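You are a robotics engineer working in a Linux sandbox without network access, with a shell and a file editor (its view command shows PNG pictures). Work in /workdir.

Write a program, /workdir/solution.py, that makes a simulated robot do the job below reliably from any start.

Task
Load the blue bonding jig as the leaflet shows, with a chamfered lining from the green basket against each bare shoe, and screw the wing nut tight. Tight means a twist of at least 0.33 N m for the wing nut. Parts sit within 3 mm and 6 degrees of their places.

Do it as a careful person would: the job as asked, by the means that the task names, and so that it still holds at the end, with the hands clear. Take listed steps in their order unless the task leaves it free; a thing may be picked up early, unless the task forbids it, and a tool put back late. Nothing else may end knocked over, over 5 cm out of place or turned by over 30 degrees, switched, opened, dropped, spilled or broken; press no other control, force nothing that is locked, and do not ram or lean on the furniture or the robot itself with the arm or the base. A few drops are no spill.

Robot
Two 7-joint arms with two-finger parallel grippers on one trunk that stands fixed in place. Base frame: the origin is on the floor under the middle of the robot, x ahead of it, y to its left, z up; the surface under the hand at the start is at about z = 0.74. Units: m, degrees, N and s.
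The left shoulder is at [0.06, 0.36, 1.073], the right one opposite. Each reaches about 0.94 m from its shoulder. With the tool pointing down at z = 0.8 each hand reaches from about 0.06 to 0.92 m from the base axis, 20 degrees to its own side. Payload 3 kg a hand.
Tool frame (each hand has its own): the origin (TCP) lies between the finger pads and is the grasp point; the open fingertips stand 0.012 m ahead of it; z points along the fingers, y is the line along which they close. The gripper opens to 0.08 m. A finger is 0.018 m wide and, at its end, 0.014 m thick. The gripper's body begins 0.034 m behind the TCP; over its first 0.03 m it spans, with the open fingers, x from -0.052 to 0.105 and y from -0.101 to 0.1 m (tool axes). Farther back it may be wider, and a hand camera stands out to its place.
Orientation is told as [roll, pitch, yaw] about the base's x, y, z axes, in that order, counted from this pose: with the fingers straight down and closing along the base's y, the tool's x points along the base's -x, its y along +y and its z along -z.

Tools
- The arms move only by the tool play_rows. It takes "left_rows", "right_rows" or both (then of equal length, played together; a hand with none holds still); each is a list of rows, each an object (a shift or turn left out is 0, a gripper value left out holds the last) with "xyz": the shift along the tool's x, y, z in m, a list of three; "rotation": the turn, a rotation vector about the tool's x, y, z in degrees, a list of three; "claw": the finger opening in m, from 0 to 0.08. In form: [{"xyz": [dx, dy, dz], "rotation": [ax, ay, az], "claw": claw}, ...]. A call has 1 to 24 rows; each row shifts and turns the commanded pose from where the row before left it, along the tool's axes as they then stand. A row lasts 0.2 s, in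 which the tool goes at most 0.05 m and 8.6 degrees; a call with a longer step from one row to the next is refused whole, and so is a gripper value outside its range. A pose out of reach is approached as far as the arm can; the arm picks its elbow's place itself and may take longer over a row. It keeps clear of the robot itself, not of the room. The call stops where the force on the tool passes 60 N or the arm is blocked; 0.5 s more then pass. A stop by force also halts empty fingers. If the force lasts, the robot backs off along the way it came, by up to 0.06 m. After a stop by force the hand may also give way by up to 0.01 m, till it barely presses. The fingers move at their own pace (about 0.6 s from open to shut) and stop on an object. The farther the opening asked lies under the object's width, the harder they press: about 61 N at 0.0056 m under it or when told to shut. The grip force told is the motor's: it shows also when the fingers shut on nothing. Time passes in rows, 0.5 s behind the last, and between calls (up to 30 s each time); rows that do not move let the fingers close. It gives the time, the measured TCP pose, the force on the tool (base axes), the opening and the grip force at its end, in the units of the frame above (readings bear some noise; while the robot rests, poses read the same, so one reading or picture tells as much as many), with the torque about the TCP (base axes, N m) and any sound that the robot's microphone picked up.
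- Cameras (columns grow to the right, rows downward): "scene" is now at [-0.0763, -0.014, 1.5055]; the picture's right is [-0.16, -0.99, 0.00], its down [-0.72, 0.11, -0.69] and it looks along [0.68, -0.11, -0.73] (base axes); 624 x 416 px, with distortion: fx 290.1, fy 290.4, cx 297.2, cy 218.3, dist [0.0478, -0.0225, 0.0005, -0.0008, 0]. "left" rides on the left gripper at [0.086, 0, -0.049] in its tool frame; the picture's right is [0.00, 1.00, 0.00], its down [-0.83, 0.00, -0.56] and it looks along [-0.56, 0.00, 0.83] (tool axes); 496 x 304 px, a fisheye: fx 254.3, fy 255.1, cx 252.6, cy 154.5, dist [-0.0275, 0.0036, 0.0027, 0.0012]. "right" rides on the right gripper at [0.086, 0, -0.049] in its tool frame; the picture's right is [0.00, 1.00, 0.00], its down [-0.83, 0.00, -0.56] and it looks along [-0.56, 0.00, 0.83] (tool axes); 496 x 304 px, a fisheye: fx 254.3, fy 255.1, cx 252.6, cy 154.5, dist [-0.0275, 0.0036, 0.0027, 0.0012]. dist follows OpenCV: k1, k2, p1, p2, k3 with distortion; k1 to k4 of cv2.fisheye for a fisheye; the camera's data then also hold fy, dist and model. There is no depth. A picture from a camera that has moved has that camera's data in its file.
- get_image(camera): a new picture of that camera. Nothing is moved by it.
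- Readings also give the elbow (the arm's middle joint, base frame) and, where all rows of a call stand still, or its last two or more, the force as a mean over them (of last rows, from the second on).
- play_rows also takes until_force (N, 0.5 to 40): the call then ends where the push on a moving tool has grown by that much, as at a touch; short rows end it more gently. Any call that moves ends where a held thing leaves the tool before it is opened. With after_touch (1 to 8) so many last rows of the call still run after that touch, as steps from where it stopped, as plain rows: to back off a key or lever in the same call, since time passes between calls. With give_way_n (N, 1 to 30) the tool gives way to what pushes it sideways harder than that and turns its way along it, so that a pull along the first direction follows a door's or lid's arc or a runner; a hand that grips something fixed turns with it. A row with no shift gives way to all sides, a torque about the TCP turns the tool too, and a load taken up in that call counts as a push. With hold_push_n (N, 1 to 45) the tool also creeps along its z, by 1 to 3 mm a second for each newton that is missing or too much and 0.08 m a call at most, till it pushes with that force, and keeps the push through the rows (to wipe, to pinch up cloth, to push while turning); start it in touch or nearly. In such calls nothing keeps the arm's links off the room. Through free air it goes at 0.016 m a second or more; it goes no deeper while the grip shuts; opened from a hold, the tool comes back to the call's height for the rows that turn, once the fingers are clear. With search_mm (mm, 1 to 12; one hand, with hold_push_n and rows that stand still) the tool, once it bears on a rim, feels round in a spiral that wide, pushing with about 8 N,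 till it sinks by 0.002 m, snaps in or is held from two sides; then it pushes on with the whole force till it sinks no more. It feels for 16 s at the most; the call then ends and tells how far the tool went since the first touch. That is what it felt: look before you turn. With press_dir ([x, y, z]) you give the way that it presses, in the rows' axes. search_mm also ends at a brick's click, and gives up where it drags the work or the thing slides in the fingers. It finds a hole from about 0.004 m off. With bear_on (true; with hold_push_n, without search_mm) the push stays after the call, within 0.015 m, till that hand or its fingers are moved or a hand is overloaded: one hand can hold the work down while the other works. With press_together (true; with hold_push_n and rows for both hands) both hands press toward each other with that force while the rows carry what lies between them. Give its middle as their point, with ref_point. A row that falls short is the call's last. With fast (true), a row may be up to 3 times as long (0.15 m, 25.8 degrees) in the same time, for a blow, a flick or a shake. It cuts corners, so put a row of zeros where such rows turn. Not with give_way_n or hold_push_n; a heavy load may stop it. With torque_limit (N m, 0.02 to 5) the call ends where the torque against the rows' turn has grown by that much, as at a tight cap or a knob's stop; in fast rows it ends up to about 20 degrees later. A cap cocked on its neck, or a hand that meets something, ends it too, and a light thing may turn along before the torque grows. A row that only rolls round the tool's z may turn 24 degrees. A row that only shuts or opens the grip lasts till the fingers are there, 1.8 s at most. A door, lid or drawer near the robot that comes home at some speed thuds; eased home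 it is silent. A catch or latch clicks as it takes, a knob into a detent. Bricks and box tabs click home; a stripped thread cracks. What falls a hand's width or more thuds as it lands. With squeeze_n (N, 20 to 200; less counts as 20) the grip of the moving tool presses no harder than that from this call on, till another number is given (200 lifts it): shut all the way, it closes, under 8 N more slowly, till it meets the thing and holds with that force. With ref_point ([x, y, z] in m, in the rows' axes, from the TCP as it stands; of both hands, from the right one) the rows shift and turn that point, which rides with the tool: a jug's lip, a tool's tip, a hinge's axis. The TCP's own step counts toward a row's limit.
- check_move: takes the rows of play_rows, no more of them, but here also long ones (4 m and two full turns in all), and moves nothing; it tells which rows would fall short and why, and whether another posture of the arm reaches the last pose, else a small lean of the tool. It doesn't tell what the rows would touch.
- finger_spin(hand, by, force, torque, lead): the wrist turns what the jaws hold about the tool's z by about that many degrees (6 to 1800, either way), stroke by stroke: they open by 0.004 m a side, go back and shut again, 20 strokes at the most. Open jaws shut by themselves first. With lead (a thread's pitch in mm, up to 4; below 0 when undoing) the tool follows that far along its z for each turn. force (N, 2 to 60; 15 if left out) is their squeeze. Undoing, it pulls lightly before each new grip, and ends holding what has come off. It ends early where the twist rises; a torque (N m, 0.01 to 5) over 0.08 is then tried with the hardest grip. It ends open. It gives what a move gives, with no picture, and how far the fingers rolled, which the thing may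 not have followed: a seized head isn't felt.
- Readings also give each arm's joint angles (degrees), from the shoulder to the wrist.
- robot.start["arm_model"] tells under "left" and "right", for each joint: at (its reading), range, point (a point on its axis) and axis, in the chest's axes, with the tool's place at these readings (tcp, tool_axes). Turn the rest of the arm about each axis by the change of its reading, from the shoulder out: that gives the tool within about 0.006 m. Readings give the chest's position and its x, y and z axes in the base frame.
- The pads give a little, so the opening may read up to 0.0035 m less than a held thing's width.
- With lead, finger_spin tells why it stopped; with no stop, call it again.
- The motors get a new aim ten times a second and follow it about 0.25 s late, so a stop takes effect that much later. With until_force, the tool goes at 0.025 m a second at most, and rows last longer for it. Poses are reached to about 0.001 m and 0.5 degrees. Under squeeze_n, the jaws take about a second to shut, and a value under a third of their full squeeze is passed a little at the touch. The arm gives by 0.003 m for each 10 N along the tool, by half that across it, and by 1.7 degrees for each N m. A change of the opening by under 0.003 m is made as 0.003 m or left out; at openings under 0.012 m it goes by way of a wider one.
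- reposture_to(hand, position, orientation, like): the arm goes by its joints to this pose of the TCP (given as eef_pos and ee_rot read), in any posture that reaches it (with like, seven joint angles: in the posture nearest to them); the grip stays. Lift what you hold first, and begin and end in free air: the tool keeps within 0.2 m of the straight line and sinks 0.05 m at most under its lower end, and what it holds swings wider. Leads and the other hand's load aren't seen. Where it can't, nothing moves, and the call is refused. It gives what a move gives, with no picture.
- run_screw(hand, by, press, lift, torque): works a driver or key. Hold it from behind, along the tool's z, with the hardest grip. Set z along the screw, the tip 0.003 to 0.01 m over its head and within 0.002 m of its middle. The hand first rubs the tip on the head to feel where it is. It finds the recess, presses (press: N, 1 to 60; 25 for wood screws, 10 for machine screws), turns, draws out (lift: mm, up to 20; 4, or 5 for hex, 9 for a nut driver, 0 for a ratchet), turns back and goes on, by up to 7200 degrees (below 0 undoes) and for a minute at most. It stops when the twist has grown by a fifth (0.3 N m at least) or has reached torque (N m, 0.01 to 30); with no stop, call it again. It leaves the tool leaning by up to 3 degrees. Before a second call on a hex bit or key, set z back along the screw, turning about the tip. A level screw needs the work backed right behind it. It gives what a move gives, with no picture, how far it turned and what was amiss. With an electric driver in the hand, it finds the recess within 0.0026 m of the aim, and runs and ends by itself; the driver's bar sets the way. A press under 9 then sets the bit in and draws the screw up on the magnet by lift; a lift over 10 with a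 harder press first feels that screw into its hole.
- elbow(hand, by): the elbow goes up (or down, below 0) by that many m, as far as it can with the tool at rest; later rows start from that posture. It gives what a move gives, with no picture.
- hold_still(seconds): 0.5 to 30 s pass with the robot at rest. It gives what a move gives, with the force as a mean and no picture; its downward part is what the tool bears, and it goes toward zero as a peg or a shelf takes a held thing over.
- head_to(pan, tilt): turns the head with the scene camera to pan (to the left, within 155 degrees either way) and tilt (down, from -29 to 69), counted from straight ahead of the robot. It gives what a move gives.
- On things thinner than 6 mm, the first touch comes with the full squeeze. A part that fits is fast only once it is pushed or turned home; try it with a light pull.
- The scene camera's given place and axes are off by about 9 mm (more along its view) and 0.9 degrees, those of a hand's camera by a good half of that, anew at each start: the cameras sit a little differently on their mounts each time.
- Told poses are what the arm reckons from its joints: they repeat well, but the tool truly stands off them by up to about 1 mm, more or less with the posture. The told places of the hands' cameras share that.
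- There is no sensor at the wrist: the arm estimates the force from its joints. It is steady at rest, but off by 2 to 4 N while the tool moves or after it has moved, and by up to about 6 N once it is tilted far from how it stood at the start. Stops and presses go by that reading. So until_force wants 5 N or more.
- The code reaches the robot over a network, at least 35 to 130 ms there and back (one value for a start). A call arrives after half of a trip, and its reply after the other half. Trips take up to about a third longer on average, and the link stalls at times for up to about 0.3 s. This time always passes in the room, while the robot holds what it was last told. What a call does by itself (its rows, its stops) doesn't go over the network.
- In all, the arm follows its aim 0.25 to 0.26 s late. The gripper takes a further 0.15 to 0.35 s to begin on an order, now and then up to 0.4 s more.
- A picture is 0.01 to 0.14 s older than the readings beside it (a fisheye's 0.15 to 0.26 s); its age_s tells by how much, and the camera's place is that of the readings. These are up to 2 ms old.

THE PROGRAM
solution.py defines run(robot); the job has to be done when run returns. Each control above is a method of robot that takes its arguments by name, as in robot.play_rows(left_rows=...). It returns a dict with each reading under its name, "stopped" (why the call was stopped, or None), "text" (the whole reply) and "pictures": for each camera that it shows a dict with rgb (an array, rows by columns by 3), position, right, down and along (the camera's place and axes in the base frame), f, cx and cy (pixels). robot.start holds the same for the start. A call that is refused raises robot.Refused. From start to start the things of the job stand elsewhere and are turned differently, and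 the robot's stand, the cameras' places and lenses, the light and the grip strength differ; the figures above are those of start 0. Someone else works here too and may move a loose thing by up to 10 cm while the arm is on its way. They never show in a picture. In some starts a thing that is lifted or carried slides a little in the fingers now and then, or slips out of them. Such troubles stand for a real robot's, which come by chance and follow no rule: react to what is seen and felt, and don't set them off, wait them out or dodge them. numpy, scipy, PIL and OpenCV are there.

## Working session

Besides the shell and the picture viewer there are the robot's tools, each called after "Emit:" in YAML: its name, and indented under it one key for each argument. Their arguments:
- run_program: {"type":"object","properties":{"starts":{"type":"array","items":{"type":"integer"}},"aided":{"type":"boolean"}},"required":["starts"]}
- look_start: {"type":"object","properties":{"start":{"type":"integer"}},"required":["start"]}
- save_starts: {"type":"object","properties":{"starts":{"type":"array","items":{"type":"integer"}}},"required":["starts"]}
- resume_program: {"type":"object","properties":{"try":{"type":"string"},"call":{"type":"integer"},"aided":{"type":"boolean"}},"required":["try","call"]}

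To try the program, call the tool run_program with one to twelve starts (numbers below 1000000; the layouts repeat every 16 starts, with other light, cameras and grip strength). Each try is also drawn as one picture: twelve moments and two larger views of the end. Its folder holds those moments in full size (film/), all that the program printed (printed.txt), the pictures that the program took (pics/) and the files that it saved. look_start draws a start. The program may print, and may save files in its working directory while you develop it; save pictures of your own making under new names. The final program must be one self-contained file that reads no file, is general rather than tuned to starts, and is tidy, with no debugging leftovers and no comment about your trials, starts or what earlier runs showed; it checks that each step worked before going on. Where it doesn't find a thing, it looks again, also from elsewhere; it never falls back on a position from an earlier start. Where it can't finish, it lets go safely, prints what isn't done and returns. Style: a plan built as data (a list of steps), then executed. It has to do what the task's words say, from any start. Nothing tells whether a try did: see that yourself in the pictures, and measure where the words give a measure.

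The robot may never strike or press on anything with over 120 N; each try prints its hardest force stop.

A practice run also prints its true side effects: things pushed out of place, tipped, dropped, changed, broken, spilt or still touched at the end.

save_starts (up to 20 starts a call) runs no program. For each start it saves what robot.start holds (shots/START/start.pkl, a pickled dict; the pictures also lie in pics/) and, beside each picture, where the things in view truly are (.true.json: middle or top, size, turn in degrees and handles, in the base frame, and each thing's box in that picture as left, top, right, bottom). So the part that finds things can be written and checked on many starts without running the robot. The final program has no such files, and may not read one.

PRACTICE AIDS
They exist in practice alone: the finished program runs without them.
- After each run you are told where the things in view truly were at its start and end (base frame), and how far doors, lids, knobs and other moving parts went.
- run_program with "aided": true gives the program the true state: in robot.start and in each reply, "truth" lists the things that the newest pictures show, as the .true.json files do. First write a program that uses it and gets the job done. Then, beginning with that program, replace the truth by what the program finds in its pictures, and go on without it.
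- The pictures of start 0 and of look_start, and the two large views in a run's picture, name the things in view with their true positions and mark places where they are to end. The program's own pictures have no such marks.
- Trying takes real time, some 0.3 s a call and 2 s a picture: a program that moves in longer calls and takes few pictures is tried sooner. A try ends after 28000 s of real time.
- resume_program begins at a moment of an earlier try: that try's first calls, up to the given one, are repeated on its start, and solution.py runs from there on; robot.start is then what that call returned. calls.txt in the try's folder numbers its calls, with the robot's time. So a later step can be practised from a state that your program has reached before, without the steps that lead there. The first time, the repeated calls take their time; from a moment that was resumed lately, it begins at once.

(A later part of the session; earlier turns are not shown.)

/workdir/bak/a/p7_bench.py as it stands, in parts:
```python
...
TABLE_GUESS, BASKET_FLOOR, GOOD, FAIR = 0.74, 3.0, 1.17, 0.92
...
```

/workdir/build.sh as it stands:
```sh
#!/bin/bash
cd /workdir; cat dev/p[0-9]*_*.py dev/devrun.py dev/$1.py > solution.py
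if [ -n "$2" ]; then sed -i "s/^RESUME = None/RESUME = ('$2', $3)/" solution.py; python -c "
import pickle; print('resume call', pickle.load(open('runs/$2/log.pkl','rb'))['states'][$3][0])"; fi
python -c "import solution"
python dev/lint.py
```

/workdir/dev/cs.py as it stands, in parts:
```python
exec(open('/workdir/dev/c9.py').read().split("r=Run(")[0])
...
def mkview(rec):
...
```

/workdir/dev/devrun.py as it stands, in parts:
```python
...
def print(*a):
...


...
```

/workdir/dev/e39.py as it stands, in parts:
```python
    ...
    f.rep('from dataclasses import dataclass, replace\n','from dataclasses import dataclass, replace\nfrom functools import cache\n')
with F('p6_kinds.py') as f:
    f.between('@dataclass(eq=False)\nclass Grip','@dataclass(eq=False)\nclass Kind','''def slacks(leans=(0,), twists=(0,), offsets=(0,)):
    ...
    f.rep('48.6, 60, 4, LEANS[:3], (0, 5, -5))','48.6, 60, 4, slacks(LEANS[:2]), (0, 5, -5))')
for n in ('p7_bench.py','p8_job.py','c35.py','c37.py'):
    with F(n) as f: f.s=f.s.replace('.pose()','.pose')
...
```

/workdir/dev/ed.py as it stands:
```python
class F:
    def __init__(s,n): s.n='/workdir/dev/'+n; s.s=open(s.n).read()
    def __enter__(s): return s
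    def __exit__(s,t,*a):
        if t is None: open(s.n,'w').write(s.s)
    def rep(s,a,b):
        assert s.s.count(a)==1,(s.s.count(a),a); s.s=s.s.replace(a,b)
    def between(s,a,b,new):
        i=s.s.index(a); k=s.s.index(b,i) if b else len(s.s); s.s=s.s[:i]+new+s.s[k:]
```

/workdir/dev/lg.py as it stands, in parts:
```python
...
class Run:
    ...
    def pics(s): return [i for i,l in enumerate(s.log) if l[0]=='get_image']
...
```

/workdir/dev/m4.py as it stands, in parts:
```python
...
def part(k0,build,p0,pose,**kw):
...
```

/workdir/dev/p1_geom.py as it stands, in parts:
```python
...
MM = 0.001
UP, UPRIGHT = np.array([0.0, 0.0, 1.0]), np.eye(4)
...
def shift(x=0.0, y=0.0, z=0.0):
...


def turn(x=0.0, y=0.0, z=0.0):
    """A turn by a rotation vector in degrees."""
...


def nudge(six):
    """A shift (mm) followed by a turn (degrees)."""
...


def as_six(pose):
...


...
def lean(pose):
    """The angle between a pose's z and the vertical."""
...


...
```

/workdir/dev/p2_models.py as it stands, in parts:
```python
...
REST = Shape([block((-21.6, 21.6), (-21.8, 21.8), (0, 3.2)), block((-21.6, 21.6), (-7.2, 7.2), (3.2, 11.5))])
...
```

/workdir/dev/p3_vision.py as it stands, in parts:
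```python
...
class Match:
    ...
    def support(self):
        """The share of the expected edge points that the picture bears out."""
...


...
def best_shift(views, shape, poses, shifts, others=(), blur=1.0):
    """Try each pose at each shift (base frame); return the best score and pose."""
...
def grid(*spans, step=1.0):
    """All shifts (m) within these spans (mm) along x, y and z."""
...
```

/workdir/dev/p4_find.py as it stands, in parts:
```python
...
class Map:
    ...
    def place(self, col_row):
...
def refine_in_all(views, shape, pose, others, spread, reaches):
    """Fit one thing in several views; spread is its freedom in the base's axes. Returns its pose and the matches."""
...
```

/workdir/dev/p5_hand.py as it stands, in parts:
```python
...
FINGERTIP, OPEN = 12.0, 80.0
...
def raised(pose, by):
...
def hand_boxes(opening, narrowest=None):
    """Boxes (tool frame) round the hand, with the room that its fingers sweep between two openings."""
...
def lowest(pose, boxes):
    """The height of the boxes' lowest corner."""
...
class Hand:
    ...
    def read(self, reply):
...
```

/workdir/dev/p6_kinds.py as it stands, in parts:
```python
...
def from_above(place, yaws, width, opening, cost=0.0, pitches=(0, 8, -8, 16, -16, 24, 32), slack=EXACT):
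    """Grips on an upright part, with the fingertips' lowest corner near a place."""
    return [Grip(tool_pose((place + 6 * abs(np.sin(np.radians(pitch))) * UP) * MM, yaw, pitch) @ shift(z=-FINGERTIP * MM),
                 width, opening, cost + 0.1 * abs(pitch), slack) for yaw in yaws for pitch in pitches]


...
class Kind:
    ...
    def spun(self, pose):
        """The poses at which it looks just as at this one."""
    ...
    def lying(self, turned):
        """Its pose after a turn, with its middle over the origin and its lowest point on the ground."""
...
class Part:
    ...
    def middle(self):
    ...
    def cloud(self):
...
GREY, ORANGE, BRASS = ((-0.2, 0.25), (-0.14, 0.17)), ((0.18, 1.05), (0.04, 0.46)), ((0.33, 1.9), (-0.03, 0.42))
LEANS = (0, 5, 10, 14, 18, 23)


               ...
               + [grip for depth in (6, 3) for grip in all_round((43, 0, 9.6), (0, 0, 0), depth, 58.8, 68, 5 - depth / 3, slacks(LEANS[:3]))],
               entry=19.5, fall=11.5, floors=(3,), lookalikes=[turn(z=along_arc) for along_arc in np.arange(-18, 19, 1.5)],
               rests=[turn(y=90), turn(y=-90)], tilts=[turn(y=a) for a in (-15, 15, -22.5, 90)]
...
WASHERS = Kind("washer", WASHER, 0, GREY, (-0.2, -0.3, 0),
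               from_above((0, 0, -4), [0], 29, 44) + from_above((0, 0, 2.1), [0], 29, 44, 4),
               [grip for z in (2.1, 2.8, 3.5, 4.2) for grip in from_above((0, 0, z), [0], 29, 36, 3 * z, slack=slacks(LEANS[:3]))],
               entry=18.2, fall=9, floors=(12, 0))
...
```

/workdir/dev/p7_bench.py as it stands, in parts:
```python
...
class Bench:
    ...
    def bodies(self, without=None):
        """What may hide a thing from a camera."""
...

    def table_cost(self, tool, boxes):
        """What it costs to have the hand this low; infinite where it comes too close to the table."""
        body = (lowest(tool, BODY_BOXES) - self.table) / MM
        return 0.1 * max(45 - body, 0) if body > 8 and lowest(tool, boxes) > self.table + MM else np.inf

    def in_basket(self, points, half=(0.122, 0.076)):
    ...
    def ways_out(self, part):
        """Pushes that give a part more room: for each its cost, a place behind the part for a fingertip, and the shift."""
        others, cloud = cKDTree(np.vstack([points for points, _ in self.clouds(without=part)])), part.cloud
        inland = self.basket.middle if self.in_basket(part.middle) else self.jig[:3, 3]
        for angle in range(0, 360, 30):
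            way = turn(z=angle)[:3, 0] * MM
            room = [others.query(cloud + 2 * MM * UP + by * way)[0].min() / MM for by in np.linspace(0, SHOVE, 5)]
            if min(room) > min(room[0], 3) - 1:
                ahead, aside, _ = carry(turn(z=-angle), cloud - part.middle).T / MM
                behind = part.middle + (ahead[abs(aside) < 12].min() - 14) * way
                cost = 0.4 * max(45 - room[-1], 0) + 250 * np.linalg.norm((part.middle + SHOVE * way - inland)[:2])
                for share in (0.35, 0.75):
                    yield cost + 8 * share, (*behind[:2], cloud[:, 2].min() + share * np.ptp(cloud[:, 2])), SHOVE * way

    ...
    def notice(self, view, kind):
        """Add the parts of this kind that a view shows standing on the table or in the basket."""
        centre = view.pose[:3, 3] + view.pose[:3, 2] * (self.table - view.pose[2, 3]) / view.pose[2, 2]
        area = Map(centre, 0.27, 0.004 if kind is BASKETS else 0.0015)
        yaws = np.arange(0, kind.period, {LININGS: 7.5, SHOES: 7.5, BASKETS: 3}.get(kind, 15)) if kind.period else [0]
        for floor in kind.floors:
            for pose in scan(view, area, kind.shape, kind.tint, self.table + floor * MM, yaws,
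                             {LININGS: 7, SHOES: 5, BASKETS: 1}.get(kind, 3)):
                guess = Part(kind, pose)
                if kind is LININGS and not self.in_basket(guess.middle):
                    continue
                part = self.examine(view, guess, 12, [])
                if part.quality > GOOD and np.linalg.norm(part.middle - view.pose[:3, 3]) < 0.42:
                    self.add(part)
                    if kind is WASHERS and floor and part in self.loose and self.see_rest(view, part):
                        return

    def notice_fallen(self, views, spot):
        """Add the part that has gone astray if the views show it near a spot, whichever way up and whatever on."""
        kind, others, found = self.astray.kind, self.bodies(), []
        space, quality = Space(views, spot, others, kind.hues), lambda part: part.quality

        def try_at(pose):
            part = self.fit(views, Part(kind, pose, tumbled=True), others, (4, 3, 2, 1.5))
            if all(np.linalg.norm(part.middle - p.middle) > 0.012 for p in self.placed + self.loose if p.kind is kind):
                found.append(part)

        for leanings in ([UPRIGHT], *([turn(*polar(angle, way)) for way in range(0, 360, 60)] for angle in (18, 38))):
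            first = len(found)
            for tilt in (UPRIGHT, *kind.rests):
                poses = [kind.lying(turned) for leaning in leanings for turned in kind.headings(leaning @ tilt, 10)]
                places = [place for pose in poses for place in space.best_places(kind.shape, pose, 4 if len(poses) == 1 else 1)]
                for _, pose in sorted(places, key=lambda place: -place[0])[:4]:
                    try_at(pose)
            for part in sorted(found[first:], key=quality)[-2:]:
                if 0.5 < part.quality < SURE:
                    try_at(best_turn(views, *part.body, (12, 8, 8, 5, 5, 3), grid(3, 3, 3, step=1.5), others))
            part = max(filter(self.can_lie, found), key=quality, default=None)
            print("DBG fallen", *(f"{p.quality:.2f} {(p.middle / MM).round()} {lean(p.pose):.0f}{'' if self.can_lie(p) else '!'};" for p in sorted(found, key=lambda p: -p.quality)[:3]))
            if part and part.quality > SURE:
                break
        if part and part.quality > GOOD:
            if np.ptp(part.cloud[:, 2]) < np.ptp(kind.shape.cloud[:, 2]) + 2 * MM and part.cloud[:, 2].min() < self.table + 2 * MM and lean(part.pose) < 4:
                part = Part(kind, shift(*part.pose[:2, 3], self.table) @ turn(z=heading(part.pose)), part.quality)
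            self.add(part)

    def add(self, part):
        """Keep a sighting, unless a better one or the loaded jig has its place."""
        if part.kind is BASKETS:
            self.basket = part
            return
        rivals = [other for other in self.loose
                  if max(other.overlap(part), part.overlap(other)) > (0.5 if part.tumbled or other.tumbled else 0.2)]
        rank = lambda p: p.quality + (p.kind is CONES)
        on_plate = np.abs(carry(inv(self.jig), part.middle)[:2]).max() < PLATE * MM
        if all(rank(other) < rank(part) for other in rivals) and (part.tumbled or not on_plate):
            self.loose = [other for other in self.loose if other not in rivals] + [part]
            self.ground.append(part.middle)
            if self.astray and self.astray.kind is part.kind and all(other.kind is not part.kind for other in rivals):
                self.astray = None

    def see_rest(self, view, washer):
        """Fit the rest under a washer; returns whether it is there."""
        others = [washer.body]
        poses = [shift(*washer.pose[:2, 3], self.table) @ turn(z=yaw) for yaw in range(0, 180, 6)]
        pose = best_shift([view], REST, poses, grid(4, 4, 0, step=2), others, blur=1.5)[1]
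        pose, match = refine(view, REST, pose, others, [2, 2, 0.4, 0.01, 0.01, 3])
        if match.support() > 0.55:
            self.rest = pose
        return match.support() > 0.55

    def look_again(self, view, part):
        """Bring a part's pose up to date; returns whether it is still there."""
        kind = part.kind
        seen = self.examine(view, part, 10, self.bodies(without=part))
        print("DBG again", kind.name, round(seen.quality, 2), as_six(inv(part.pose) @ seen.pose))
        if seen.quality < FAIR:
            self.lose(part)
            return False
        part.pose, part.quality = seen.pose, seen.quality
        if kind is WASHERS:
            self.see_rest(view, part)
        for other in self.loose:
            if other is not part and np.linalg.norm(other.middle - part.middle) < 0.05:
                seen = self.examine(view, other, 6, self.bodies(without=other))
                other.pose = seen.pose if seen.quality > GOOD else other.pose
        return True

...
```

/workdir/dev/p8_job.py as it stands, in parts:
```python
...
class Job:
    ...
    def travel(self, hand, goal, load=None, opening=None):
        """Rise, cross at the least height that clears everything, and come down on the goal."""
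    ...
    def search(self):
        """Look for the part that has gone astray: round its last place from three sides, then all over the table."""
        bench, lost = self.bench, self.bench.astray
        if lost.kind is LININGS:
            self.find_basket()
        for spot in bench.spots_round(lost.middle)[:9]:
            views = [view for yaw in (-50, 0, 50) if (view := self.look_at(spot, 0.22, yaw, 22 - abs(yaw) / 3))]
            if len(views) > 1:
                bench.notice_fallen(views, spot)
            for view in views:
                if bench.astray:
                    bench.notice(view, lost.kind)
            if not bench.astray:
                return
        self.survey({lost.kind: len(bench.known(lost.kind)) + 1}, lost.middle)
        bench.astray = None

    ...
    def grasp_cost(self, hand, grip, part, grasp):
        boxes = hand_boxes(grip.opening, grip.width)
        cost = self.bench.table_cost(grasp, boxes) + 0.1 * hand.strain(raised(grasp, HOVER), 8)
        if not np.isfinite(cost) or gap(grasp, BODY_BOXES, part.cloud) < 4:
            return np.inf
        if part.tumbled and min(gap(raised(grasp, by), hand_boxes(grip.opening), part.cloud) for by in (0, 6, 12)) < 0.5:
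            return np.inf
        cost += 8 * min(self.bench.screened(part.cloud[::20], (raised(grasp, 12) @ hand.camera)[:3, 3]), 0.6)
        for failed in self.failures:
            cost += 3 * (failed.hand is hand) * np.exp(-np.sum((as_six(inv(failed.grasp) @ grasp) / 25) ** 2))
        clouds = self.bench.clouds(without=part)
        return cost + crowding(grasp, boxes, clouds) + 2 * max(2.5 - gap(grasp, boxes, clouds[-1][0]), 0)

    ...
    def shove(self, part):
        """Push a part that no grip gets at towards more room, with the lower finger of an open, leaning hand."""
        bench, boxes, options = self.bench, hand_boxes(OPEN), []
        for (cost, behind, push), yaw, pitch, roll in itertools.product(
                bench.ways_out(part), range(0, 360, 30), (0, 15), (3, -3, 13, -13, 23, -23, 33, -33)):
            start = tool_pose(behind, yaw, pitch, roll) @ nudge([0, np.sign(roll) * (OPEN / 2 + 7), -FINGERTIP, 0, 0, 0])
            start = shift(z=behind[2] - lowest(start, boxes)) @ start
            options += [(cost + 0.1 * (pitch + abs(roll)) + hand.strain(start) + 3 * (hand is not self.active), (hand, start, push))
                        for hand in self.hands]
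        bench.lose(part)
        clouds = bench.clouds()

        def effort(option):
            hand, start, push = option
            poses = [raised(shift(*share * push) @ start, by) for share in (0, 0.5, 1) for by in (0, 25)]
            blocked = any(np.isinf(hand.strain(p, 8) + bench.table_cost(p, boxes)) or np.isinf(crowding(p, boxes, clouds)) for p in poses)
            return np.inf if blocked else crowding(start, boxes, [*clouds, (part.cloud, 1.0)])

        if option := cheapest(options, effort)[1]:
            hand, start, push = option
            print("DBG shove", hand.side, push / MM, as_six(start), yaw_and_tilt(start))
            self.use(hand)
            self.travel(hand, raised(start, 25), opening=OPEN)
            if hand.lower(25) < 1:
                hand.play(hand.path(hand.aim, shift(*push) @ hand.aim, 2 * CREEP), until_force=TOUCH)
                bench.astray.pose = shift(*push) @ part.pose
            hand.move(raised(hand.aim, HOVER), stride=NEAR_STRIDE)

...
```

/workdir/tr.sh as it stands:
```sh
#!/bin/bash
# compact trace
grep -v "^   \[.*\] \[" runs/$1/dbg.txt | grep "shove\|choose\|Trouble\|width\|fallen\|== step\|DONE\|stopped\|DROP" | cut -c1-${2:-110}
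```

```bash
cd /workdir/dev; export OMP_NUM_THREADS=1 OPENBLAS_NUM_THREADS=1; cat p4_find.py; cat > c44.py <<'E'
exec(open('cs.py').read())
r=Run('036_start41'); b=r.job(99).bench; print(b.table, as_six(b.rest), r.pics()[-8:])
E
python c44.py
```

```text
# ---------------------------------------------------------------- finding things

class Map:
    """A square of cells on the table, rows along the base's y and columns along its x."""

    def __init__(self, centre, half, cell):
        self.cell = cell
        steps = np.arange(-round(half / cell), round(half / cell) + 1) * cell
        self.xy = np.stack(np.meshgrid(centre[0] + steps, centre[1] + steps), -1)

    def picture(self, view, height):
        """The view laid on a level plane, and where it shows that plane."""
        pixels = view.project(np.dstack([self.xy, np.full(self.xy.shape[:2], height)]))
        return view.sample(pixels, method=cv2.INTER_LINEAR), view.shows(pixels)

    def place(self, col_row):
        return self.xy[0, 0] + np.asarray(col_row, float) * self.cell


def tints(rgb, grey):
    """Brightness, yellowness (blue below 0) and redness (green below 0) against a grey, as logarithms."""
    r, g, b = np.moveaxis(np.log((np.maximum(rgb, 0) + 4) / (grey + 4)), -1, 0)
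    return np.stack([(r + g + b) / 3, (r + g) / 2 - b, r - g], -1)


def has_hue(tint, hues):
    """Whether the yellowness and the redness lie within these ranges."""
    low, high = np.transpose(hues)
    return np.all((low < tint[..., 1:]) & (tint[..., 1:] < high), -1)


def tinted_map(view, area, height):
    image, shown = area.picture(view, height)
    image = cv2.GaussianBlur(image, (0, 0), 1.2)
    return tints(image, np.median(image[shown], 0) if shown.any() else 1.0) * shown[..., None]


def find_blue_plate(view, area, height):
    """The pose of the largest filled square of blue (its heading modulo 90 degrees), or None."""
    light, yellow, red = np.moveaxis(tinted_map(view, area, height), -1, 0)
    blue = np.clip(-yellow - red / 2 - np.abs(red) / 2, -0.1, 0.45).astype(np.float32)
    size = round(1.6 * PLATE * MM / area.cell)
    filled = cv2.blur(blue, (size, size))
    row, col = np.unravel_index(filled.argmax(), filled.shape)
    if filled[row, col] < 0.1:
        return None
    mask = cv2.morphologyEx((blue > 0.55 * filled[row, col]).astype(np.uint8), cv2.MORPH_OPEN, np.ones((3, 3)))
    mask[np.linalg.norm(area.xy - area.xy[row, col], axis=2) > 0.13] = 0
    mask = cv2.morphologyEx(mask, cv2.MORPH_CLOSE, np.ones((size // 6, size // 6)))
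    outlines = cv2.findContours(mask, cv2.RETR_EXTERNAL, cv2.CHAIN_APPROX_NONE)[0]
    if not outlines:
        return None
    middle, sides, angle = cv2.minAreaRect(max(outlines, key=cv2.contourArea))
    if not all(0.12 < side * area.cell < 0.18 for side in sides):
        return None
    return shift(*area.place(middle), height) @ turn(z=wrap(angle, 90))


def find_boards(view, area, table, beyond):
    """Clouds of points for the white boards that lean back behind the work."""
    light, yellow, red = np.moveaxis(tinted_map(view, area, table), -1, 0)
    white = ((light > 0.5) & (np.abs(yellow) < 0.25) & (np.abs(red) < 0.17)).astype(np.uint8)
    white = cv2.morphologyEx(white, cv2.MORPH_OPEN, np.ones((7, 7)))
    white = cv2.morphologyEx(white, cv2.MORPH_CLOSE, np.ones((19, 19)))
    foot, clouds = view.pose[:2, 3], []
    for outline in cv2.findContours(white, cv2.RETR_EXTERNAL, cv2.CHAIN_APPROX_SIMPLE)[0]:
        hull = area.place(cv2.approxPolyDP(cv2.convexHull(outline), 3, True)[:, 0]) - foot
        if cv2.contourArea(outline) * area.cell ** 2 < 0.012 or np.linalg.norm(hull, axis=1).min() < beyond:
            continue
        bearings = np.arctan2(hull[:, 1], hull[:, 0])
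        front = np.argmax(bearings - np.roll(bearings, -1))
        start, end = hull[front] + foot, hull[(front + 1) % len(hull)] + foot
        length = np.linalg.norm(end - start)
        run = (end - start) / length
        back = np.array([-run[1], run[0]])
        clouds.append([[*(start + s * run + 0.42 * h * back), table + h]
                       for s in np.arange(-0.08, length + 0.08, 0.012) for h in np.arange(0, 0.28, 0.012)])
    return [np.array(cloud) for cloud in clouds]


def scan(view, area, shape, tint, height, yaws, count):
    """The upright poses at which the shape's outline from above, and its tint against the ground, best fit the view."""
    eye, body = shape.middle + 10 * UP, [(shape, np.eye(4))]
    points, tangents, _ = shape.edges(eye)
    keep = in_sight(points, eye, body) & (np.abs(tangents[:, 2]) < 0.9)
    points, tangents = points[keep], tangents[keep]
    flat = cKDTree(points[:, :2]).query_ball_point(points[:, :2], 0.7 * MM)
    keep = np.array([points[near, 2].max() < z + MM for near, z in zip(flat, points[:, 2])])
    points, tangents = points[keep], tangents[keep]
    across = 2 * MM * np.cross(UP, tangents) / np.linalg.norm(tangents[:, :2], axis=1)[:, None]
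    below = lambda p: 1.0 * ~in_sight(p * [1, 1, 0] - MM * UP, eye, body)
    inward = below(points + across) - below(points - across)
    middle = np.r_[eye[:2], 0]
    points = points - middle
    reach = int((np.linalg.norm(points[:, :2], axis=1).max() + 2 * MM) / area.cell) + 2
    layers = np.round((points[:, 2].max() - points[:, 2]) / (7 * MM))

    def correlate(image, places, weights):
        cols, rows = np.round(places[:, :2] / area.cell).astype(int).T + reach
        kernel = np.zeros((2 * reach + 1, 2 * reach + 1), np.float32)
        np.add.at(kernel, (rows, cols), weights)
        return cv2.filter2D(image.astype(np.float32), -1, kernel, borderType=cv2.BORDER_REPLICATE)

    outline, colour = np.zeros((2, len(yaws)) + area.xy.shape[:2], np.float32)
    for layer in np.unique(layers):
        these = layers == layer
        image, shown = area.picture(view, height + points[these, 2].mean())
        field = edge_field(image, 1.0) * cv2.erode(shown.astype(np.uint8), np.ones((7, 7)))[..., None]
        tinted = tints(image, 100.0) @ tint * shown
        for i, yaw in enumerate(yaws):
            at, side = carry(turn(z=yaw), points[these]), carry(turn(z=yaw), across[these])
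            wanted = doubled_normal(carry(turn(z=yaw), tangents[these]))
            outline[i] += sum(correlate(field[..., k], at, wanted[:, k]) for k in (0, 1)) / len(points)
            colour[i] += correlate(tinted, np.r_[at + side, at - side],
                                   np.r_[inward[these], -inward[these]]) / np.abs(inward).sum()
    scores = outline + np.minimum(colour, 1.0)
    best, found = scores.max(0), []
    for _ in range(count):
        at = np.unravel_index(best.argmax(), best.shape)
        turned = turn(z=yaws[scores[:, at[0], at[1]].argmax()])
        found.append(shift(*area.xy[at], height) @ turned @ shift(*-middle))
        aside = (area.xy - area.xy[at]) @ turned[:2, :2]
        best[np.linalg.norm(aside / np.where(np.ptp(points, axis=0)[:2] < 0.018, 0.009, 0.028), axis=2) < 1] = -9
    return found


class Space:
    """The room over a piece of the table, with the edges of a hue that some views show there and no known body explains."""
    CELL, HALF, RISE, BORDER, WAYS = 0.002, 60, 17, 34, polar(1, np.arange(0, 360, 45))

    def __init__(self, views, centre, bodies, hues):
        self.views, self.centre, self.edges = views, centre, []
        side = np.arange(-self.HALF - self.BORDER, self.HALF + self.BORDER + 1)
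        z, y, x = np.meshgrid(np.arange(self.RISE + self.BORDER), side, side, indexing="ij")
        self.cells = centre + self.CELL * np.stack([x, y, z], -1)
        known = np.zeros(z.shape, bool)
        at = self.index(np.vstack([carry(pose, shape.points) for shape, pose in bodies]))
        known[tuple(at[np.all((at >= 0) & (at < z.shape), 1)].T)] = True
        unknown = ~maximum_filter(known, 3)
        for view in views:
            free = view.usable.copy()
            for shape, pose in view.fingers:
                cv2.fillConvexPoly(free, cv2.convexHull(view.project(carry(pose, shape.points)).astype(np.int32)), 0)
            hued = has_hue(tints(cv2.GaussianBlur(view.rgb, (0, 0), 1.0), view.neutral()), hues).astype(np.uint8)
            field = view.edges(2.0) * (cv2.erode(free, np.ones((9, 9))) & cv2.dilate(hued, np.ones((9, 9))))[..., None]
            found = np.stack([view.sample(view.project(layer), field, cv2.INTER_LINEAR) for layer in self.cells])
            self.edges.append([(100 * found @ way * unknown).astype(np.int16) for way in self.WAYS])

    def index(self, points):
        return np.round((points - self.cells[0, 0, 0]) / self.CELL).astype(int)[:, ::-1]

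    def best_places(self, shape, pose, count):
        """Where a shape, turned as at a pose that stands on the origin, fits all the views best: scores and poses."""
        pose, wide = shift(*self.centre) @ pose, 2 * self.HALF + 1
        scores, tried = np.zeros((self.RISE // 2 + 1, wide, wide), np.int16), 1
        for view, edges in zip(self.views, self.edges):
            points, wanted = expected_edges(view, shape, pose, [], 100)
            tried += len(points)
            for (z, y, x), way in zip(self.index(points) - [0, self.HALF, self.HALF], np.argmax(wanted @ self.WAYS.T, 1)):
                scores += edges[way][z:z + self.RISE:2, y:y + wide, x:x + wide]
        for _ in range(count):
            z, y, x = np.unravel_index(scores.argmax(), scores.shape)
            yield scores.max() / tried, shift(*self.CELL * np.array([x - self.HALF, y - self.HALF, 2 * z])) @ pose
            scores[:, max(y - 6, 0):y + 7, max(x - 6, 0):x + 7] = 0


def colours(view, shape, pose, others):
    """The tints of a thing in a view, and those of the ground close round it."""
    eye, cloud = view.pose[:3, 3], carry(pose, shape.cloud)
    floor = cloud[:, 2].min() - MM
    shadow = (eye + (cloud - eye) * ((floor - eye[2]) / (cloud[:, 2:] - eye[2])))[:, :2]
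    low, high = shadow.min(0) - 6 * MM, shadow.max(0) + 6 * MM
    points = np.stack(np.meshgrid(*np.linspace(low, high, 45).T, floor), -1).reshape(-1, 3)
    points = points[view.shows(view.project(points)) & in_sight(points, eye, view.fingers)]
    covered = ~in_sight(points, eye, [(shape, pose)])
    if min(covered.sum(), (~covered).sum()) < 10:
        return np.zeros((2, 3))
    seen = tints(view.sample(view.project(points)), view.neutral())
    return np.array([np.median(seen[covered], 0), np.median(seen[~covered], 0)])


def refine_in_all(views, shape, pose, others, spread, reaches):
    """Fit one thing in several views; spread is its freedom in the base's axes. Returns its pose and the matches."""
    middle = carry(pose, shape.middle)
    moved = lambda x: about(middle, nudge(x)) @ pose
    x, matches = fit_edges(lambda x: [(view, view.pose, shape, moved(x), [*others, *view.fingers]) for view in views],
                           spread, reaches)
    return moved(x), matches


def refine(view, shape, pose, others, spread, reaches=(3, 2, 1.5)):
    pose, (match,) = refine_in_all([view], shape, pose, others, spread, reaches)
    return pose, match


def spot_jig(view, guess, others, quarters):
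    """The support for the jig's pose as one view has it, and that pose."""
    found = []
    for quarter in quarters:
        poses = [guess @ shift(z=z * MM) @ turn(z=quarter + a) for z in range(-24, 25, 8) for a in (-3, 0, 3)]
        pose = best_shift([view], JIG, poses, grid(24, 24, 0, step=2), others, blur=2.0)[1]
        pose, match = refine(view, JIG, pose, others, [10, 10, 10, 2, 2, 3], (6, 4, 3, 2))
        found.append((match.support(), pose))
    return max(found, key=lambda f: f[0])


def calibrate(views, spotted):
    """From the jig spotted in several views and from the fingers: the camera's mount and the jig's pose."""
    seen = [inv(view.pose) @ pose for view, pose in zip(views, spotted)]

    def solve(anchor):
        gaps = lambda x: np.r_[anchor(nudge(x[:6])), np.ravel([
            as_six(inv(spotted[0] @ nudge(x[6:])) @ view.told @ nudge(x[:6]) @ pose) * [1, 1, 1, 2, 2, 2]
            for view, pose in zip(views, seen)])]
        x = least_squares(gaps, np.zeros(12), loss="soft_l1", f_scale=0.5).x
        return nudge(x[:6]), spotted[0] @ nudge(x[6:])

    rough = solve(lambda mount: as_six(mount) / [20, 20, 30, 4, 4, 4])[0]
    x = fit_edges(lambda x: [(view, view.told @ rough, FINGER, view.tool @ nudge(x) @ inv(view.tool) @ finger, [])
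                             for view in views for _, finger in view.fingers], [1, 1, 2, 0.4, 0.4, 1], (8, 6, 4, 3, 2, 1.5))[0]
    camera = inv(views[0].tool) @ views[0].told
    return solve(lambda mount: as_six(camera @ mount @ inv(camera @ rough) @ nudge(x)) * [4, 4, 4, 1.5, 1.5, 4])
0.7381213102153438 [ 414.01 -383.69  738.     -0.      0.    115.39] [720, 722, 733, 735, 737, 739, 741, 743]
```

```bash
cd /workdir/dev; cat p3_vision.py
```

```text
# ---------------------------------------------------------------- pictures

class View:
    """A picture with its camera; mount corrects the camera's told pose."""

    def __init__(self, picture, mount=np.eye(4)):
        self.rgb = np.asarray(picture["rgb"], np.float32)
        axes = np.array([picture[k] for k in ("right", "down", "along")], float).T
        self.told = shift(*picture["position"])
        self.told[:3, :3] = Rotation.from_matrix(axes).as_matrix()
        self.pose = self.told @ mount
        self.focal = np.array([picture["f"], picture.get("fy", picture["f"])], float)
        self.centre = np.array([picture["cx"], picture["cy"]], float)
        self.dist = np.array(picture.get("dist", np.zeros(5)), float)
        self.fisheye = picture.get("model") == "fisheye"
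        self.usable = np.ones(self.rgb.shape[:2], np.uint8)
        self.usable[:3] = self.usable[-3:] = self.usable[:, :3] = self.usable[:, -3:] = 0
        if self.fisheye:
            rows, cols = np.indices(self.usable.shape)
            self.usable[np.hypot(cols - self.centre[0], rows - self.centre[1]) > 0.95 * self.focal[0]] = 0
        self.fingers, self.fields = [], {}

    def pixels(self, points):
        """Where points given in the camera's frame show in the picture."""
        x, y, z = np.moveaxis(points, -1, 0)
        if self.fisheye:
            off = np.hypot(x, y) + 1e-12
            angle = np.arctan2(off, z)
            scale = angle * np.polyval([*self.dist[3::-1], 1], angle ** 2) / off
            flat = np.stack([x * scale, y * scale], -1)
        else:
            k1, k2, p1, p2, k3 = self.dist
            x, y = x / np.maximum(z, 1e-6), y / np.maximum(z, 1e-6)
            r2 = np.minimum(x * x + y * y, 2.0)
            scale = np.polyval([k3, k2, k1, 1], r2)
            flat = np.stack([x * scale + 2 * p1 * x * y + p2 * (r2 + 2 * x * x),
                             y * scale + 2 * p2 * x * y + p1 * (r2 + 2 * y * y)], -1)
        return np.clip(flat * self.focal + self.centre, -9999, 9999)

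    def project(self, points):
        return self.pixels(carry(inv(self.pose), points))

    def sample(self, pixels, image=None, method=cv2.INTER_CUBIC):
        image = self.rgb if image is None else image
        grid = pixels.astype(np.float32).reshape(len(pixels), -1, 2)
        return cv2.remap(image, grid, None, method).reshape(pixels.shape[:-1] + image.shape[2:])

    def shows(self, pixels):
        return self.sample(pixels, self.usable, cv2.INTER_NEAREST) > 0

    def edges(self, blur):
        if blur not in self.fields:
            self.fields[blur] = edge_field(self.rgb, blur) * self.usable[..., None]
        return self.fields[blur]

    def neutral(self):
        """The colour that grey has in this picture, going by the black and white of the fingers."""
        pixels = self.project(np.vstack([carry(pose, shape.cloud) for shape, pose in self.fingers]))
        seen = self.sample(pixels[self.shows(pixels)])
        seen = np.maximum(seen[seen.max(1) < 240], 0) + 4
        return 100 * np.median(seen / seen.mean(1)[:, None], 0)

    def shows_well(self, point):
        """Whether a point is near and in the middle part of the picture, clear of the fingers."""
        across, down = self.project(point[None])[0] - self.centre
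        return abs(across) < 170 and -115 < down < 55 and np.linalg.norm(point - self.pose[:3, 3]) < 0.35


SIGHT_STEPS = np.r_[np.arange(0.6, 8, 0.6), np.arange(8, 110, 1.5)] * MM


def in_sight(points, eye, bodies):
    """Which points no body (shape, pose) hides from the eye."""
    clear = np.ones(len(points), bool)
    for shape, pose in bodies:
        starts = carry(inv(pose), points)
        rays = carry(inv(pose), eye) - starts
        rays = rays / np.linalg.norm(rays, axis=1)[:, None] + 1e-12
        planes = (shape.box[:, None] - starts) / rays
        entry, leave = np.maximum(planes.min(0).max(1), 0), planes.max(0).min(1)
        test = clear & (entry < leave)
        path = starts[test, None] + rays[test, None] * (entry[test, None] + SIGHT_STEPS)[..., None]
        clear[test] = ~shape.holds(path).any(1)
    return clear


class Match:
    """The edges that a shape should show in a view, each paired with the edge found nearest to it."""
    PITCH = 0.5

    def __init__(self, view, camera, shape, pose, others, reach):
        self.view = view
        to_camera = inv(camera) @ pose
        points, tangents, curve = shape.edges(inv(to_camera)[:3, 3])
        pixels = view.pixels(carry(to_camera, points))
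        keep = view.shows(pixels)
        keep[keep] = in_sight(carry(pose, points[keep]), camera[:3, 3], [(shape, pose), *others])
        self.points, self.tangents, self.curve, pixels = points[keep], tangents[keep], curve[keep], pixels[keep]
        self.count = len(pixels)
        if self.count < 5:
            self.normals, self.targets = np.zeros((self.count, 2)), pixels
            self.weights = self.strength = self.offsets = np.zeros(self.count)
            return
        run = view.pixels(carry(to_camera, self.points + self.tangents * EDGE_STEP * MM)) - pixels
        length = np.linalg.norm(run, axis=1) + 1e-9
        self.normals = np.c_[-run[:, 1], run[:, 0]] / length[:, None]
        self.offsets, self.strength = self.search(pixels, reach)
        self.targets = pixels + self.normals * self.offsets[:, None]
        self.weights = np.clip((self.strength - 1.5) / 6, 0, 1) * np.sqrt(np.minimum(length, 2.0) / 2)
        self.weights *= np.where(self.crowded(pixels), 0.25, 1.0)

    def search(self, pixels, reach):
        """Across each edge point: the offset and strength of the best change of colour."""
        steps = np.arange(-reach - 1.5, reach + 1.6, self.PITCH)
        probes = pixels[:, None] + self.normals[:, None] * steps[:, None]
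        profiles = self.view.sample(probes)
        breaks = np.flatnonzero((np.diff(self.curve) != 0) | (np.linalg.norm(np.diff(pixels, axis=0), axis=1) > 6))
        profiles = np.vstack([uniform_filter1d(p, 5, 0, mode="nearest") for p in np.split(profiles, breaks + 1)])
        change = np.linalg.norm(profiles[:, 4:] + profiles[:, 3:-1] - profiles[:, 1:-3] - profiles[:, :-4], axis=2) / 3
        steps = steps[3:-3]
        left, mid, right = change[:, :-2], change[:, 1:-1], change[:, 2:]
        peaks = np.where((mid >= left) & (mid >= right) & self.view.shows(probes[:, 3:-3]), mid, 0)
        best = np.arange(len(pixels)), np.argmax(np.minimum(peaks, 25) * np.exp(-(steps / reach) ** 2), 1)
        fine = 0.5 * (left[best] - right[best]) / np.minimum(left[best] - 2 * mid[best] + right[best], -1e-6)
        return steps[best[1]] + np.clip(fine, -1, 1) * self.PITCH, peaks[best]

    def crowded(self, pixels):
        """Edge points that have another edge running close beside them."""
        a, b = cKDTree(pixels).query_pairs(2.5, output_type="ndarray").T
        beside = (self.curve[a] != self.curve[b]) & (np.abs(np.sum(self.normals[a] * self.normals[b], 1)) > 0.7)
        flags = np.zeros(len(pixels), bool)
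        flags[a[beside]] = flags[b[beside]] = True
        return flags

    def errors(self, camera, pose):
        pixels = self.view.pixels(carry(inv(camera) @ pose, self.points))
        return np.sum((pixels - self.targets) * self.normals, 1)

    def support(self):
        """The share of the expected edge points that the picture bears out."""
        return float(np.mean((np.abs(self.offsets) < 1.0) & (self.strength > 3.5))) if self.count >= 5 else 0.0


def fit_edges(sightings, spread, reaches):
    """Find the unknowns x (0 expected, spread each) that lay the models' edges on the pictures'.

    sightings(x) lists (view, camera pose, shape, pose, other bodies). Returns x and the last matches.
    """
    spread = np.array(spread, float)
    x = np.zeros(len(spread))
    for reach in reaches:
        matches = [Match(*sighting, reach) for sighting in sightings(x)]
        for _ in range(3):
            errors = lambda y: np.concatenate([m.errors(s[1], s[3]) for m, s in zip(matches, sightings(y))])
            now = errors(x)
            slopes = np.stack([errors(x + 0.01 * step) - now for step in np.eye(len(x))], 1) / 0.01
            weights = np.concatenate([m.weights for m in matches]) ** 2 / (1 + (now / (0.3 * reach)) ** 2) ** 2
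            normal = slopes.T @ (slopes * weights[:, None]) + np.diag(spread ** -2)
            x = x - np.linalg.solve(normal, slopes.T @ (weights * now) + x / spread ** 2)
    return x, [Match(*sighting, 2.0) for sighting in sightings(x)]


def edge_field(rgb, blur, faint=2.5):
    """Per pixel the edge's doubled direction as a vector: long at a clear edge, short at a faint one."""
    smooth = cv2.GaussianBlur(rgb, (0, 0), 0.8)
    gx, gy = (cv2.Sobel(smooth, cv2.CV_32F, *order, scale=0.125) for order in ((1, 0), (0, 1)))
    field = np.dstack([(gx * gx - gy * gy).sum(2), 2 * (gx * gy).sum(2)])
    return cv2.GaussianBlur(field / ((gx * gx + gy * gy).sum(2) + faint ** 2)[..., None], (0, 0), blur)


def doubled_normal(run):
    """The doubled direction, as in edge_field, of edges that run along these picture vectors."""
    angle = 2 * np.arctan2(run[..., 0], -run[..., 1])
    return np.stack([np.cos(angle), np.sin(angle)], -1)


def expected_edges(view, shape, pose, others, most=200):
    """Some points on the edges that a view should show of a shape, and their doubled directions there."""
    eye = view.pose[:3, 3]
    points, tangents, _ = shape.edges(carry(inv(pose), eye))
    points, tangents = carry(pose, points[::2]), tangents[::2] @ pose[:3, :3].T
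    keep = in_sight(points, eye, [(shape, pose), *others]) & view.shows(view.project(points))
    keep = np.flatnonzero(keep)[::1 + keep.sum() // most]
    return points[keep], doubled_normal(view.project(points[keep] + tangents[keep] * MM) - view.project(points[keep]))


def best_shift(views, shape, poses, shifts, others=(), blur=1.0):
    """Try each pose at each shift (base frame); return the best score and pose."""
    best = -1.0, poses[0]
    for pose in poses:
        scores, count = np.zeros(len(shifts)), 0
        for view in views:
            points, wanted = expected_edges(view, shape, pose, [*others, *view.fingers])
            if len(points) >= 8:
                found = view.sample(view.project(points + shifts[:, None]), view.edges(blur), cv2.INTER_LINEAR)
                scores, count = scores + np.einsum("spk,pk->s", found, wanted), count + len(points)
        if count and scores.max() / count > best[0]:
            best = scores.max() / count, shift(*shifts[scores.argmax()]) @ pose
    return best


def best_turn(views, shape, pose, steps, shifts, others):
    """For each of the steps (degrees), turn and shift a pose the way that fits best."""
    for step in steps:
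        poses = [pose @ about(shape.middle, turn(*step * axis)) for axis in (np.zeros(3), *np.eye(3), *-np.eye(3))]
        pose = best_shift(views, shape, poses, shifts, others)[1]
    return pose


def grid(*spans, step=1.0):
    """All shifts (m) within these spans (mm) along x, y and z."""
    return np.array(list(itertools.product(*(np.arange(-s, s + step / 2, step) for s in spans)))) * MM
```

```bash
cd /workdir/dev; export OMP_NUM_THREADS=1 OPENBLAS_NUM_THREADS=1; cat > e1.py <<'E'
from ed import F
with F('p7_bench.py') as f:
    f.between('''    def see_rest(self, view, washer):''','''    def look_again''','''    def see_rest(self, views, place, span, others):
        """Fit the washer's rest within span (mm) of a place; returns whether it is there."""
        poses = [shift(*place[:2], self.table) @ turn(z=yaw) for yaw in range(0, 180, 6)]
        pose = best_shift(views, REST, poses, grid(span, span, 0, step=2), others, blur=1.5)[1]
        pose, matches = refine_in_all(views, REST, pose, others, [2, 2, 0.4, 0.01, 0.01, 3], (3, 2, 1.5))
        if there := np.mean([match.support() for match in matches]) > 0.5:
            self.rest = pose
        return there

''')
    f.rep("self.see_rest(view, part):","self.see_rest([view], part.middle, 4, [part.body]):")
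    f.rep('''        if kind is WASHERS:
            self.see_rest(view, part)''','''        if kind is WASHERS and part.middle[2] > self.table + 10 * MM:
            self.see_rest([view], part.middle, 4, [part.body])''')
    f.between('''            if np.ptp(part.cloud[:, 2]) <''','''    def add(self''','''            self.add(self.settled(part))

    def settled(self, part):
        """A part that is seen to lie on the bare table, at just the tilt that it must have there; any other as it is."""
        kind = part.kind
        for rest, pose in itertools.product((UPRIGHT, *kind.rests), kind.spun(part.pose)):
            up = pose[:3, :3] @ rest[2, :3]
            if up[2] > np.cos(np.radians(4.5)) and part.cloud[:, 2].min() < self.table + 1.2 * MM:
                turned = turn(*np.degrees(np.cross(up, UP))) @ pose
                return Part(kind, shift(*part.middle[:2], self.table) @ kind.lying(turned), part.quality)
        return part

''')
with F('p8_job.py') as f:
    f.rep('''            if len(views) > 1:
''','''            if len(views) > 1:
                if lost.kind is WASHERS and bench.rest is not None:
                    bench.see_rest(views, bench.rest[:3, 3], 40, bench.bodies())
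''')
    f.rep("if part.tumbled and min(","if lean(part.pose) > 10 and min(")
    f.rep("with the lower finger of an open, leaning hand","with the shut fingers")
    f.rep("hand_boxes(OPEN), []","hand_boxes(0), []")
    f.rep("(3, -3, 13, -13, 23, -23, 33, -33)","(0, 10, -10, 20, -20, 23, -23)")
    f.rep("@ nudge([0, np.sign(roll) * (OPEN / 2 + 7), -FINGERTIP, 0, 0, 0])","@ shift(z=-FINGERTIP * MM)")
    f.rep("self.travel(hand, raised(start, 25), opening=OPEN)","self.travel(hand, raised(start, 25), opening=0)")
with F('p7_bench.py') as f:
    f.rep("(ahead[abs(aside) < 12].min() - 14)","(ahead[abs(aside) < 14].min() - 17)")
E
python e1.py; cd ..; ./build.sh t3; cd dev; (timeout 560 python c43.py 030_start46 > /tmp/a.txt 2>&1 &); timeout 560 python c43.py 030_start39; sleep 8; cat /tmp/a.txt
```

```text
unused {'WING'}
030_start39 0 22 s (46,-9,-73) 4.5/70>0; (-23,25,-56) 4.5/22>0; (60,-12,11) 4.5/22>0; (-61,-7,30) 4.5/22>0; (53,12,33) 4.5/22>0; (-53,-20,-28) 4.5/22>0; (61,9,-33) 4.5/22>0
030_start39 1 74 s (28,19,69) 58.8/68>90; (-36,16,26) 19.2/32>90; (-58,19,65) >[-35.   9.] 58.8/68>90; (-63,5,20) >[-37.   8.] 19.2/32>90; (-74,-12,-29) >[-64.  11.] >[-41.   0.] 19.2/32>90; (51,29,-72) >[30. 14.] 58.8/68>90; (74,-31,72) >[84. -8.] >[ 74. -31.] >[84. -8.] >[ 74. -31.] 
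030_start39 2 83 s (-33,2,85) 19.2/80.0>90; (60,-6,-55) 19.2/80.0>90; (67,-4,19) >[41. -7.] 19.2/32>90; (-57,14,-72) >[-42.  -6.] 19.2/80.0>90; (82,-0,13) >[ 85. -26.] FAIL; (64,-2,84) >[ 43. -17.] 19.2/80.0>90; (-60,-15,51) 19.2/80.0>90
030_start46 0 20 s (46,-9,-73) 4.5/70>0; (-23,25,-56) 4.5/22>0; (60,-12,11) 4.5/22>0; (-61,-7,30) 4.5/22>0; (53,12,33) 4.5/22>0; (-53,-20,-28) 4.5/22>0; (61,9,-33) 4.5/22>0
030_start46 1 67 s (28,19,69) 58.8/68>90; (-36,16,26) 19.2/32>90; (-58,19,65) >[-36.   6.] 58.8/68>90; (-63,5,20) >[-37.   5.] 19.2/32>90; (-74,-12,-29) >[-61.   9.] >[-36.   9.] 19.2/32>90; (51,29,-72) >[28. 17.] 58.8/68>90; (74,-31,72) >[74. -6.] >[62. 17.] >[49. -5.] >[27.  8.] 
030_start46 2 74 s (-33,2,85) 19.2/80.0>90; (60,-6,-55) 19.2/80.0>90; (67,-4,19) >[41. -4.] 19.2/32>90; (-57,14,-72) >[-31.  14.] 19.2/80.0>90; (82,-0,13) >[83. 25.] FAIL; (64,-2,84) >[42. 11.] 19.2/80.0>90; (-60,-15,51) 19.2/80.0>90
```

```bash
cd /workdir/dev; cat > e1.py <<'E'
from ed import F
with F('p7_bench.py') as f:
    f.rep('''    def table_cost(self''','''    def floor(self, point):
        """The height of the table or, within the basket, of its bottom."""
        return self.table + BASKET_FLOOR * MM * self.in_basket(point)

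    def table_cost(self''')
    f.rep("lowest(tool, boxes) > self.table + MM else","lowest(tool, boxes) > self.floor(tool[:3, 3]) + MM else")
    f.rep('''        kind = part.kind
        for rest, pose''','''        kind, floor = part.kind, self.floor(part.middle)
        for rest, pose''')
    f.rep("< self.table + 1.2 * MM:","< floor + 1.2 * MM:")
    f.rep("shift(*part.middle[:2], self.table) @ kind.lying(turned)","shift(*part.middle[:2], floor) @ kind.lying(turned)")
    f.rep("on the bare table, at","on the bare floor, at")
with F('p6_kinds.py') as f:
    f.rep("floors=(3,)","floors=(BASKET_FLOOR,)")
    f.rep("LEANS = (0, 5, 10, 14, 18, 23)\n","LEANS, BASKET_FLOOR = (0, 5, 10, 14, 18, 23), 3.0\n")
E
python e1.py; cd ..; ./build.sh t3 032_start41 99
```

```text
resume call 559
unused {'WING'}
```

Emit:
resume_program:
  try: "032_start41"
  call: 559

```text
start 41: the program ran to its end; ended at 1260 s after 146 calls; force stops 0; side effects: none; picture: runs/037_start41/film.png
truly, at the start (base frame, m): clamp ring middle [0.625, -0.583, 0.745], turned 74.0 degrees; spreader cone middle [0.666, -0.336, 0.751], turned -5.0 degrees; chamfered lining middle [0.487, -0.189, 0.751], turned 0.0 degrees; bare clutch shoe middle [0.377, -0.491, 0.748], turned 173.0 degrees; chamfered lining middle [0.541, -0.173, 0.751], turned 7.0 degrees; bare clutch shoe middle [0.474, -0.528, 0.748], turned -84.0 degrees; chamfered lining middle [0.596, -0.177, 0.751], turned 14.0 degrees; bare clutch shoe middle [0.447, -0.622, 0.748], turned -43.0 degrees; thick washer middle [0.41, -0.39, 0.752], turned 112.0 degrees; wing nut middle [0.663, -0.467, 0.749], turned -176.0 degrees; washer rest middle [0.41, -0.39, 0.744], turned -68.0 degrees; green basket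 middle [0.543, -0.178, 0.776], turned 6.0 degrees; red-taped bundle middle [0.549, -0.737, 0.748], turned -97.0 degrees
truly, at the end (base frame, m): clamp ring middle [0.529, -0.389, 0.759], turned 95.0 degrees; spreader cone middle [0.53, -0.389, 0.772], turned -56.0 degrees; chamfered lining middle [0.556, -0.427, 0.762], turned -57.0 degrees; bare clutch shoe middle [0.497, -0.392, 0.762], turned -175.0 degrees; chamfered lining middle [0.55, -0.345, 0.762], turned 66.0 degrees; bare clutch shoe middle [0.548, -0.415, 0.762], turned -56.0 degrees; chamfered lining middle [0.482, -0.392, 0.762], turned -176.0 degrees; bare clutch shoe middle [0.544, -0.359, 0.762], turned 65.0 degrees; thick washer middle [0.53, -0.389, 0.787], turned 126.0 degrees; wing nut middle [0.53, -0.388, 0.8], turned -40.0 degrees; red-taped bundle middle [0.549, -0.737, 0.748], turned -97.0 degrees; washer rest middle [0.387, -0.407, 0.744], turned -74.0 degrees; brown mailer left inner wall middle [0.515, -0.844, 0.739], turned to 0.0 degrees (shut 90.0, open 0.0); brown mailer left front ear middle [0.435, -0.919, 0.739], turned to -0.0 degrees (shut 90.0, open 0.0)
truly, parts that move: brown mailer left inner wall turns from 90 (shut) to 0 (open) degrees: 0 at the start, 0 to 0 on the way, 0 at the end; brown mailer left wall top turns from 90 (shut) to 0 (open) degrees: 0 at the start, 0 to 0 on the way, 0 at the end; brown mailer left outer wall turns from 90 (shut) to 0 (open) degrees: 0 at the start, 0 to 0 on the way, 0 at the end; brown mailer left back ear turns from 90 (shut) to 0 (open) degrees: 0 at the start, 0 to 0 on the way, 0 at the end; brown mailer left front ear turns from 90 (shut) to 0 (open) degrees: -0 at the start, -0 to -0 on the way, -0 at the end
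Trouble: the washer is not where it was seen.
ALL DONE
```

```bash
cd /workdir; ./tr.sh 037_start41 | head -40; ./build.sh t3 032_start39 99
```

```text
== step 10 put the washer on the cone call 559 cpu 1
DBG fallen 1.48 [ 411. -404.  742.] 4; 0.31 [ 467. -457.  759.] 4; 0.00 [ 465. -331.  743.] 0!;
DBG choose 14.2 right [0.   0.   4.34] 36 lean 0 0 8 8
DBG choose 12.8 right [0.   0.   4.45] 36 lean 0 0 16 16
DBG choose 14.1 right [0.   0.   4.34] 36 lean 0 0 8 8
DBG choose 12.6 right [0.   0.   4.45] 36 lean 0 0 16 16
DBG choose 14.0 right [0.   0.   4.34] 36 lean 0 0 8 8
Trouble: the washer is not where it was seen.
DBG choose 14.3 right [0.   0.   4.45] 36 lean 0 0 16 16
DBG choose 16.0 right [0.   0.   5.15] 36 lean 0 0 16 16
DBG width 27.799999999999997
DBG fallen 1.70 [ 529. -539.  739.] 1; 0.49 [ 561. -479.  740.] 0; 0.00 [ 473. -460.  760.] 0;
DBG choose 4.3 right [0.  0.  2.1] 44 lean 0 0 0 0
DBG width 27.799999999999997
== step 11 start the wing nut on its thread call 621 cpu 28
DBG choose 1.3 right [0. 0. 3.] 36 lean 0 0 0 0
DBG width 19.7
   [638] stopped: stopped in row 6 (right hand): the force on the tool changed by as much as was asked; the co
== step 12 screw the wing nut tight call 644 cpu 30
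   [695] stopped: stopped in row 6 (right hand): the torque grew by the amount asked; the commanded pose is no
   [697] stopped: stopped in row 3 (right hand): the torque grew by the amount asked; the commanded pose is no
ALL DONE
resume call 834
unused {'WING'}
```

Emit:
resume_program:
  try: "032_start39"
  call: 834

```text
start 39: the program ran to its end; ended at 1895 s after 151 calls; force stops 0; side effects: none; picture: runs/038_start39/film.png
truly, at the start (base frame, m): clamp ring middle [0.817, -0.136, 0.739], turned 133.0 degrees; spreader cone middle [0.751, 0.139, 0.745], turned -49.0 degrees; chamfered lining middle [0.457, 0.086, 0.745], turned 48.0 degrees; bare clutch shoe middle [0.62, -0.201, 0.742], turned 69.0 degrees; chamfered lining middle [0.482, 0.137, 0.745], turned 55.0 degrees; bare clutch shoe middle [0.683, -0.172, 0.742], turned 49.0 degrees; chamfered lining middle [0.522, 0.175, 0.745], turned 62.0 degrees; bare clutch shoe middle [0.69, -0.278, 0.742], turned -175.0 degrees; thick washer middle [0.524, -0.101, 0.746], turned 155.0 degrees; wing nut middle [0.752, 0.002, 0.743], turned 146.0 degrees; washer rest middle [0.524, -0.101, 0.738], turned -25.0 degrees; green basket middle [0.487, 0.135, 0.77], turned 54.0 degrees; red-taped bundle middle [0.893, -0.268, 0.742], turned 125.0 degrees
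truly, at the end (base frame, m): clamp ring middle [0.646, -0.017, 0.753], turned 167.0 degrees; spreader cone middle [0.646, -0.016, 0.766], turned -153.0 degrees; bare clutch shoe middle [0.677, -0.025, 0.756], turned -14.0 degrees; chamfered lining middle [0.633, 0.028, 0.756], turned 108.0 degrees; bare clutch shoe middle [0.637, 0.014, 0.756], turned 107.0 degrees; chamfered lining middle [0.614, -0.051, 0.756], turned -133.0 degrees; bare clutch shoe middle [0.624, -0.04, 0.756], turned -134.0 degrees; wing nut middle [0.646, -0.017, 0.794], turned 177.0 degrees; door lever middle [0.576, 0.78, 1.013], turned to -0.0 degrees (shut 0.0, open 40.0); door middle [0.367, 0.979, 0.991], turned to 0.0 degrees (shut 0.0, open 100.0)
truly, parts that move: door lever turns from 0 (shut) to 40 (open) degrees: -0 at the start, -0 to -0 on the way, -0 at the end; door turns from 0 (shut) to 100 (open) degrees: 0 at the start, 0 to 0 on the way, 0 at the end; brown mailer left inner wall turns from 90 (shut) to 0 (open) degrees: 0 at the start, 0 to 0 on the way, 0 at the end; brown mailer left wall top turns from 90 (shut) to 0 (open) degrees: 0 at the start, 0 to 0 on the way, 0 at the end
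Trouble: no hand can bring the wing nut to its seat.
ALL DONE
```

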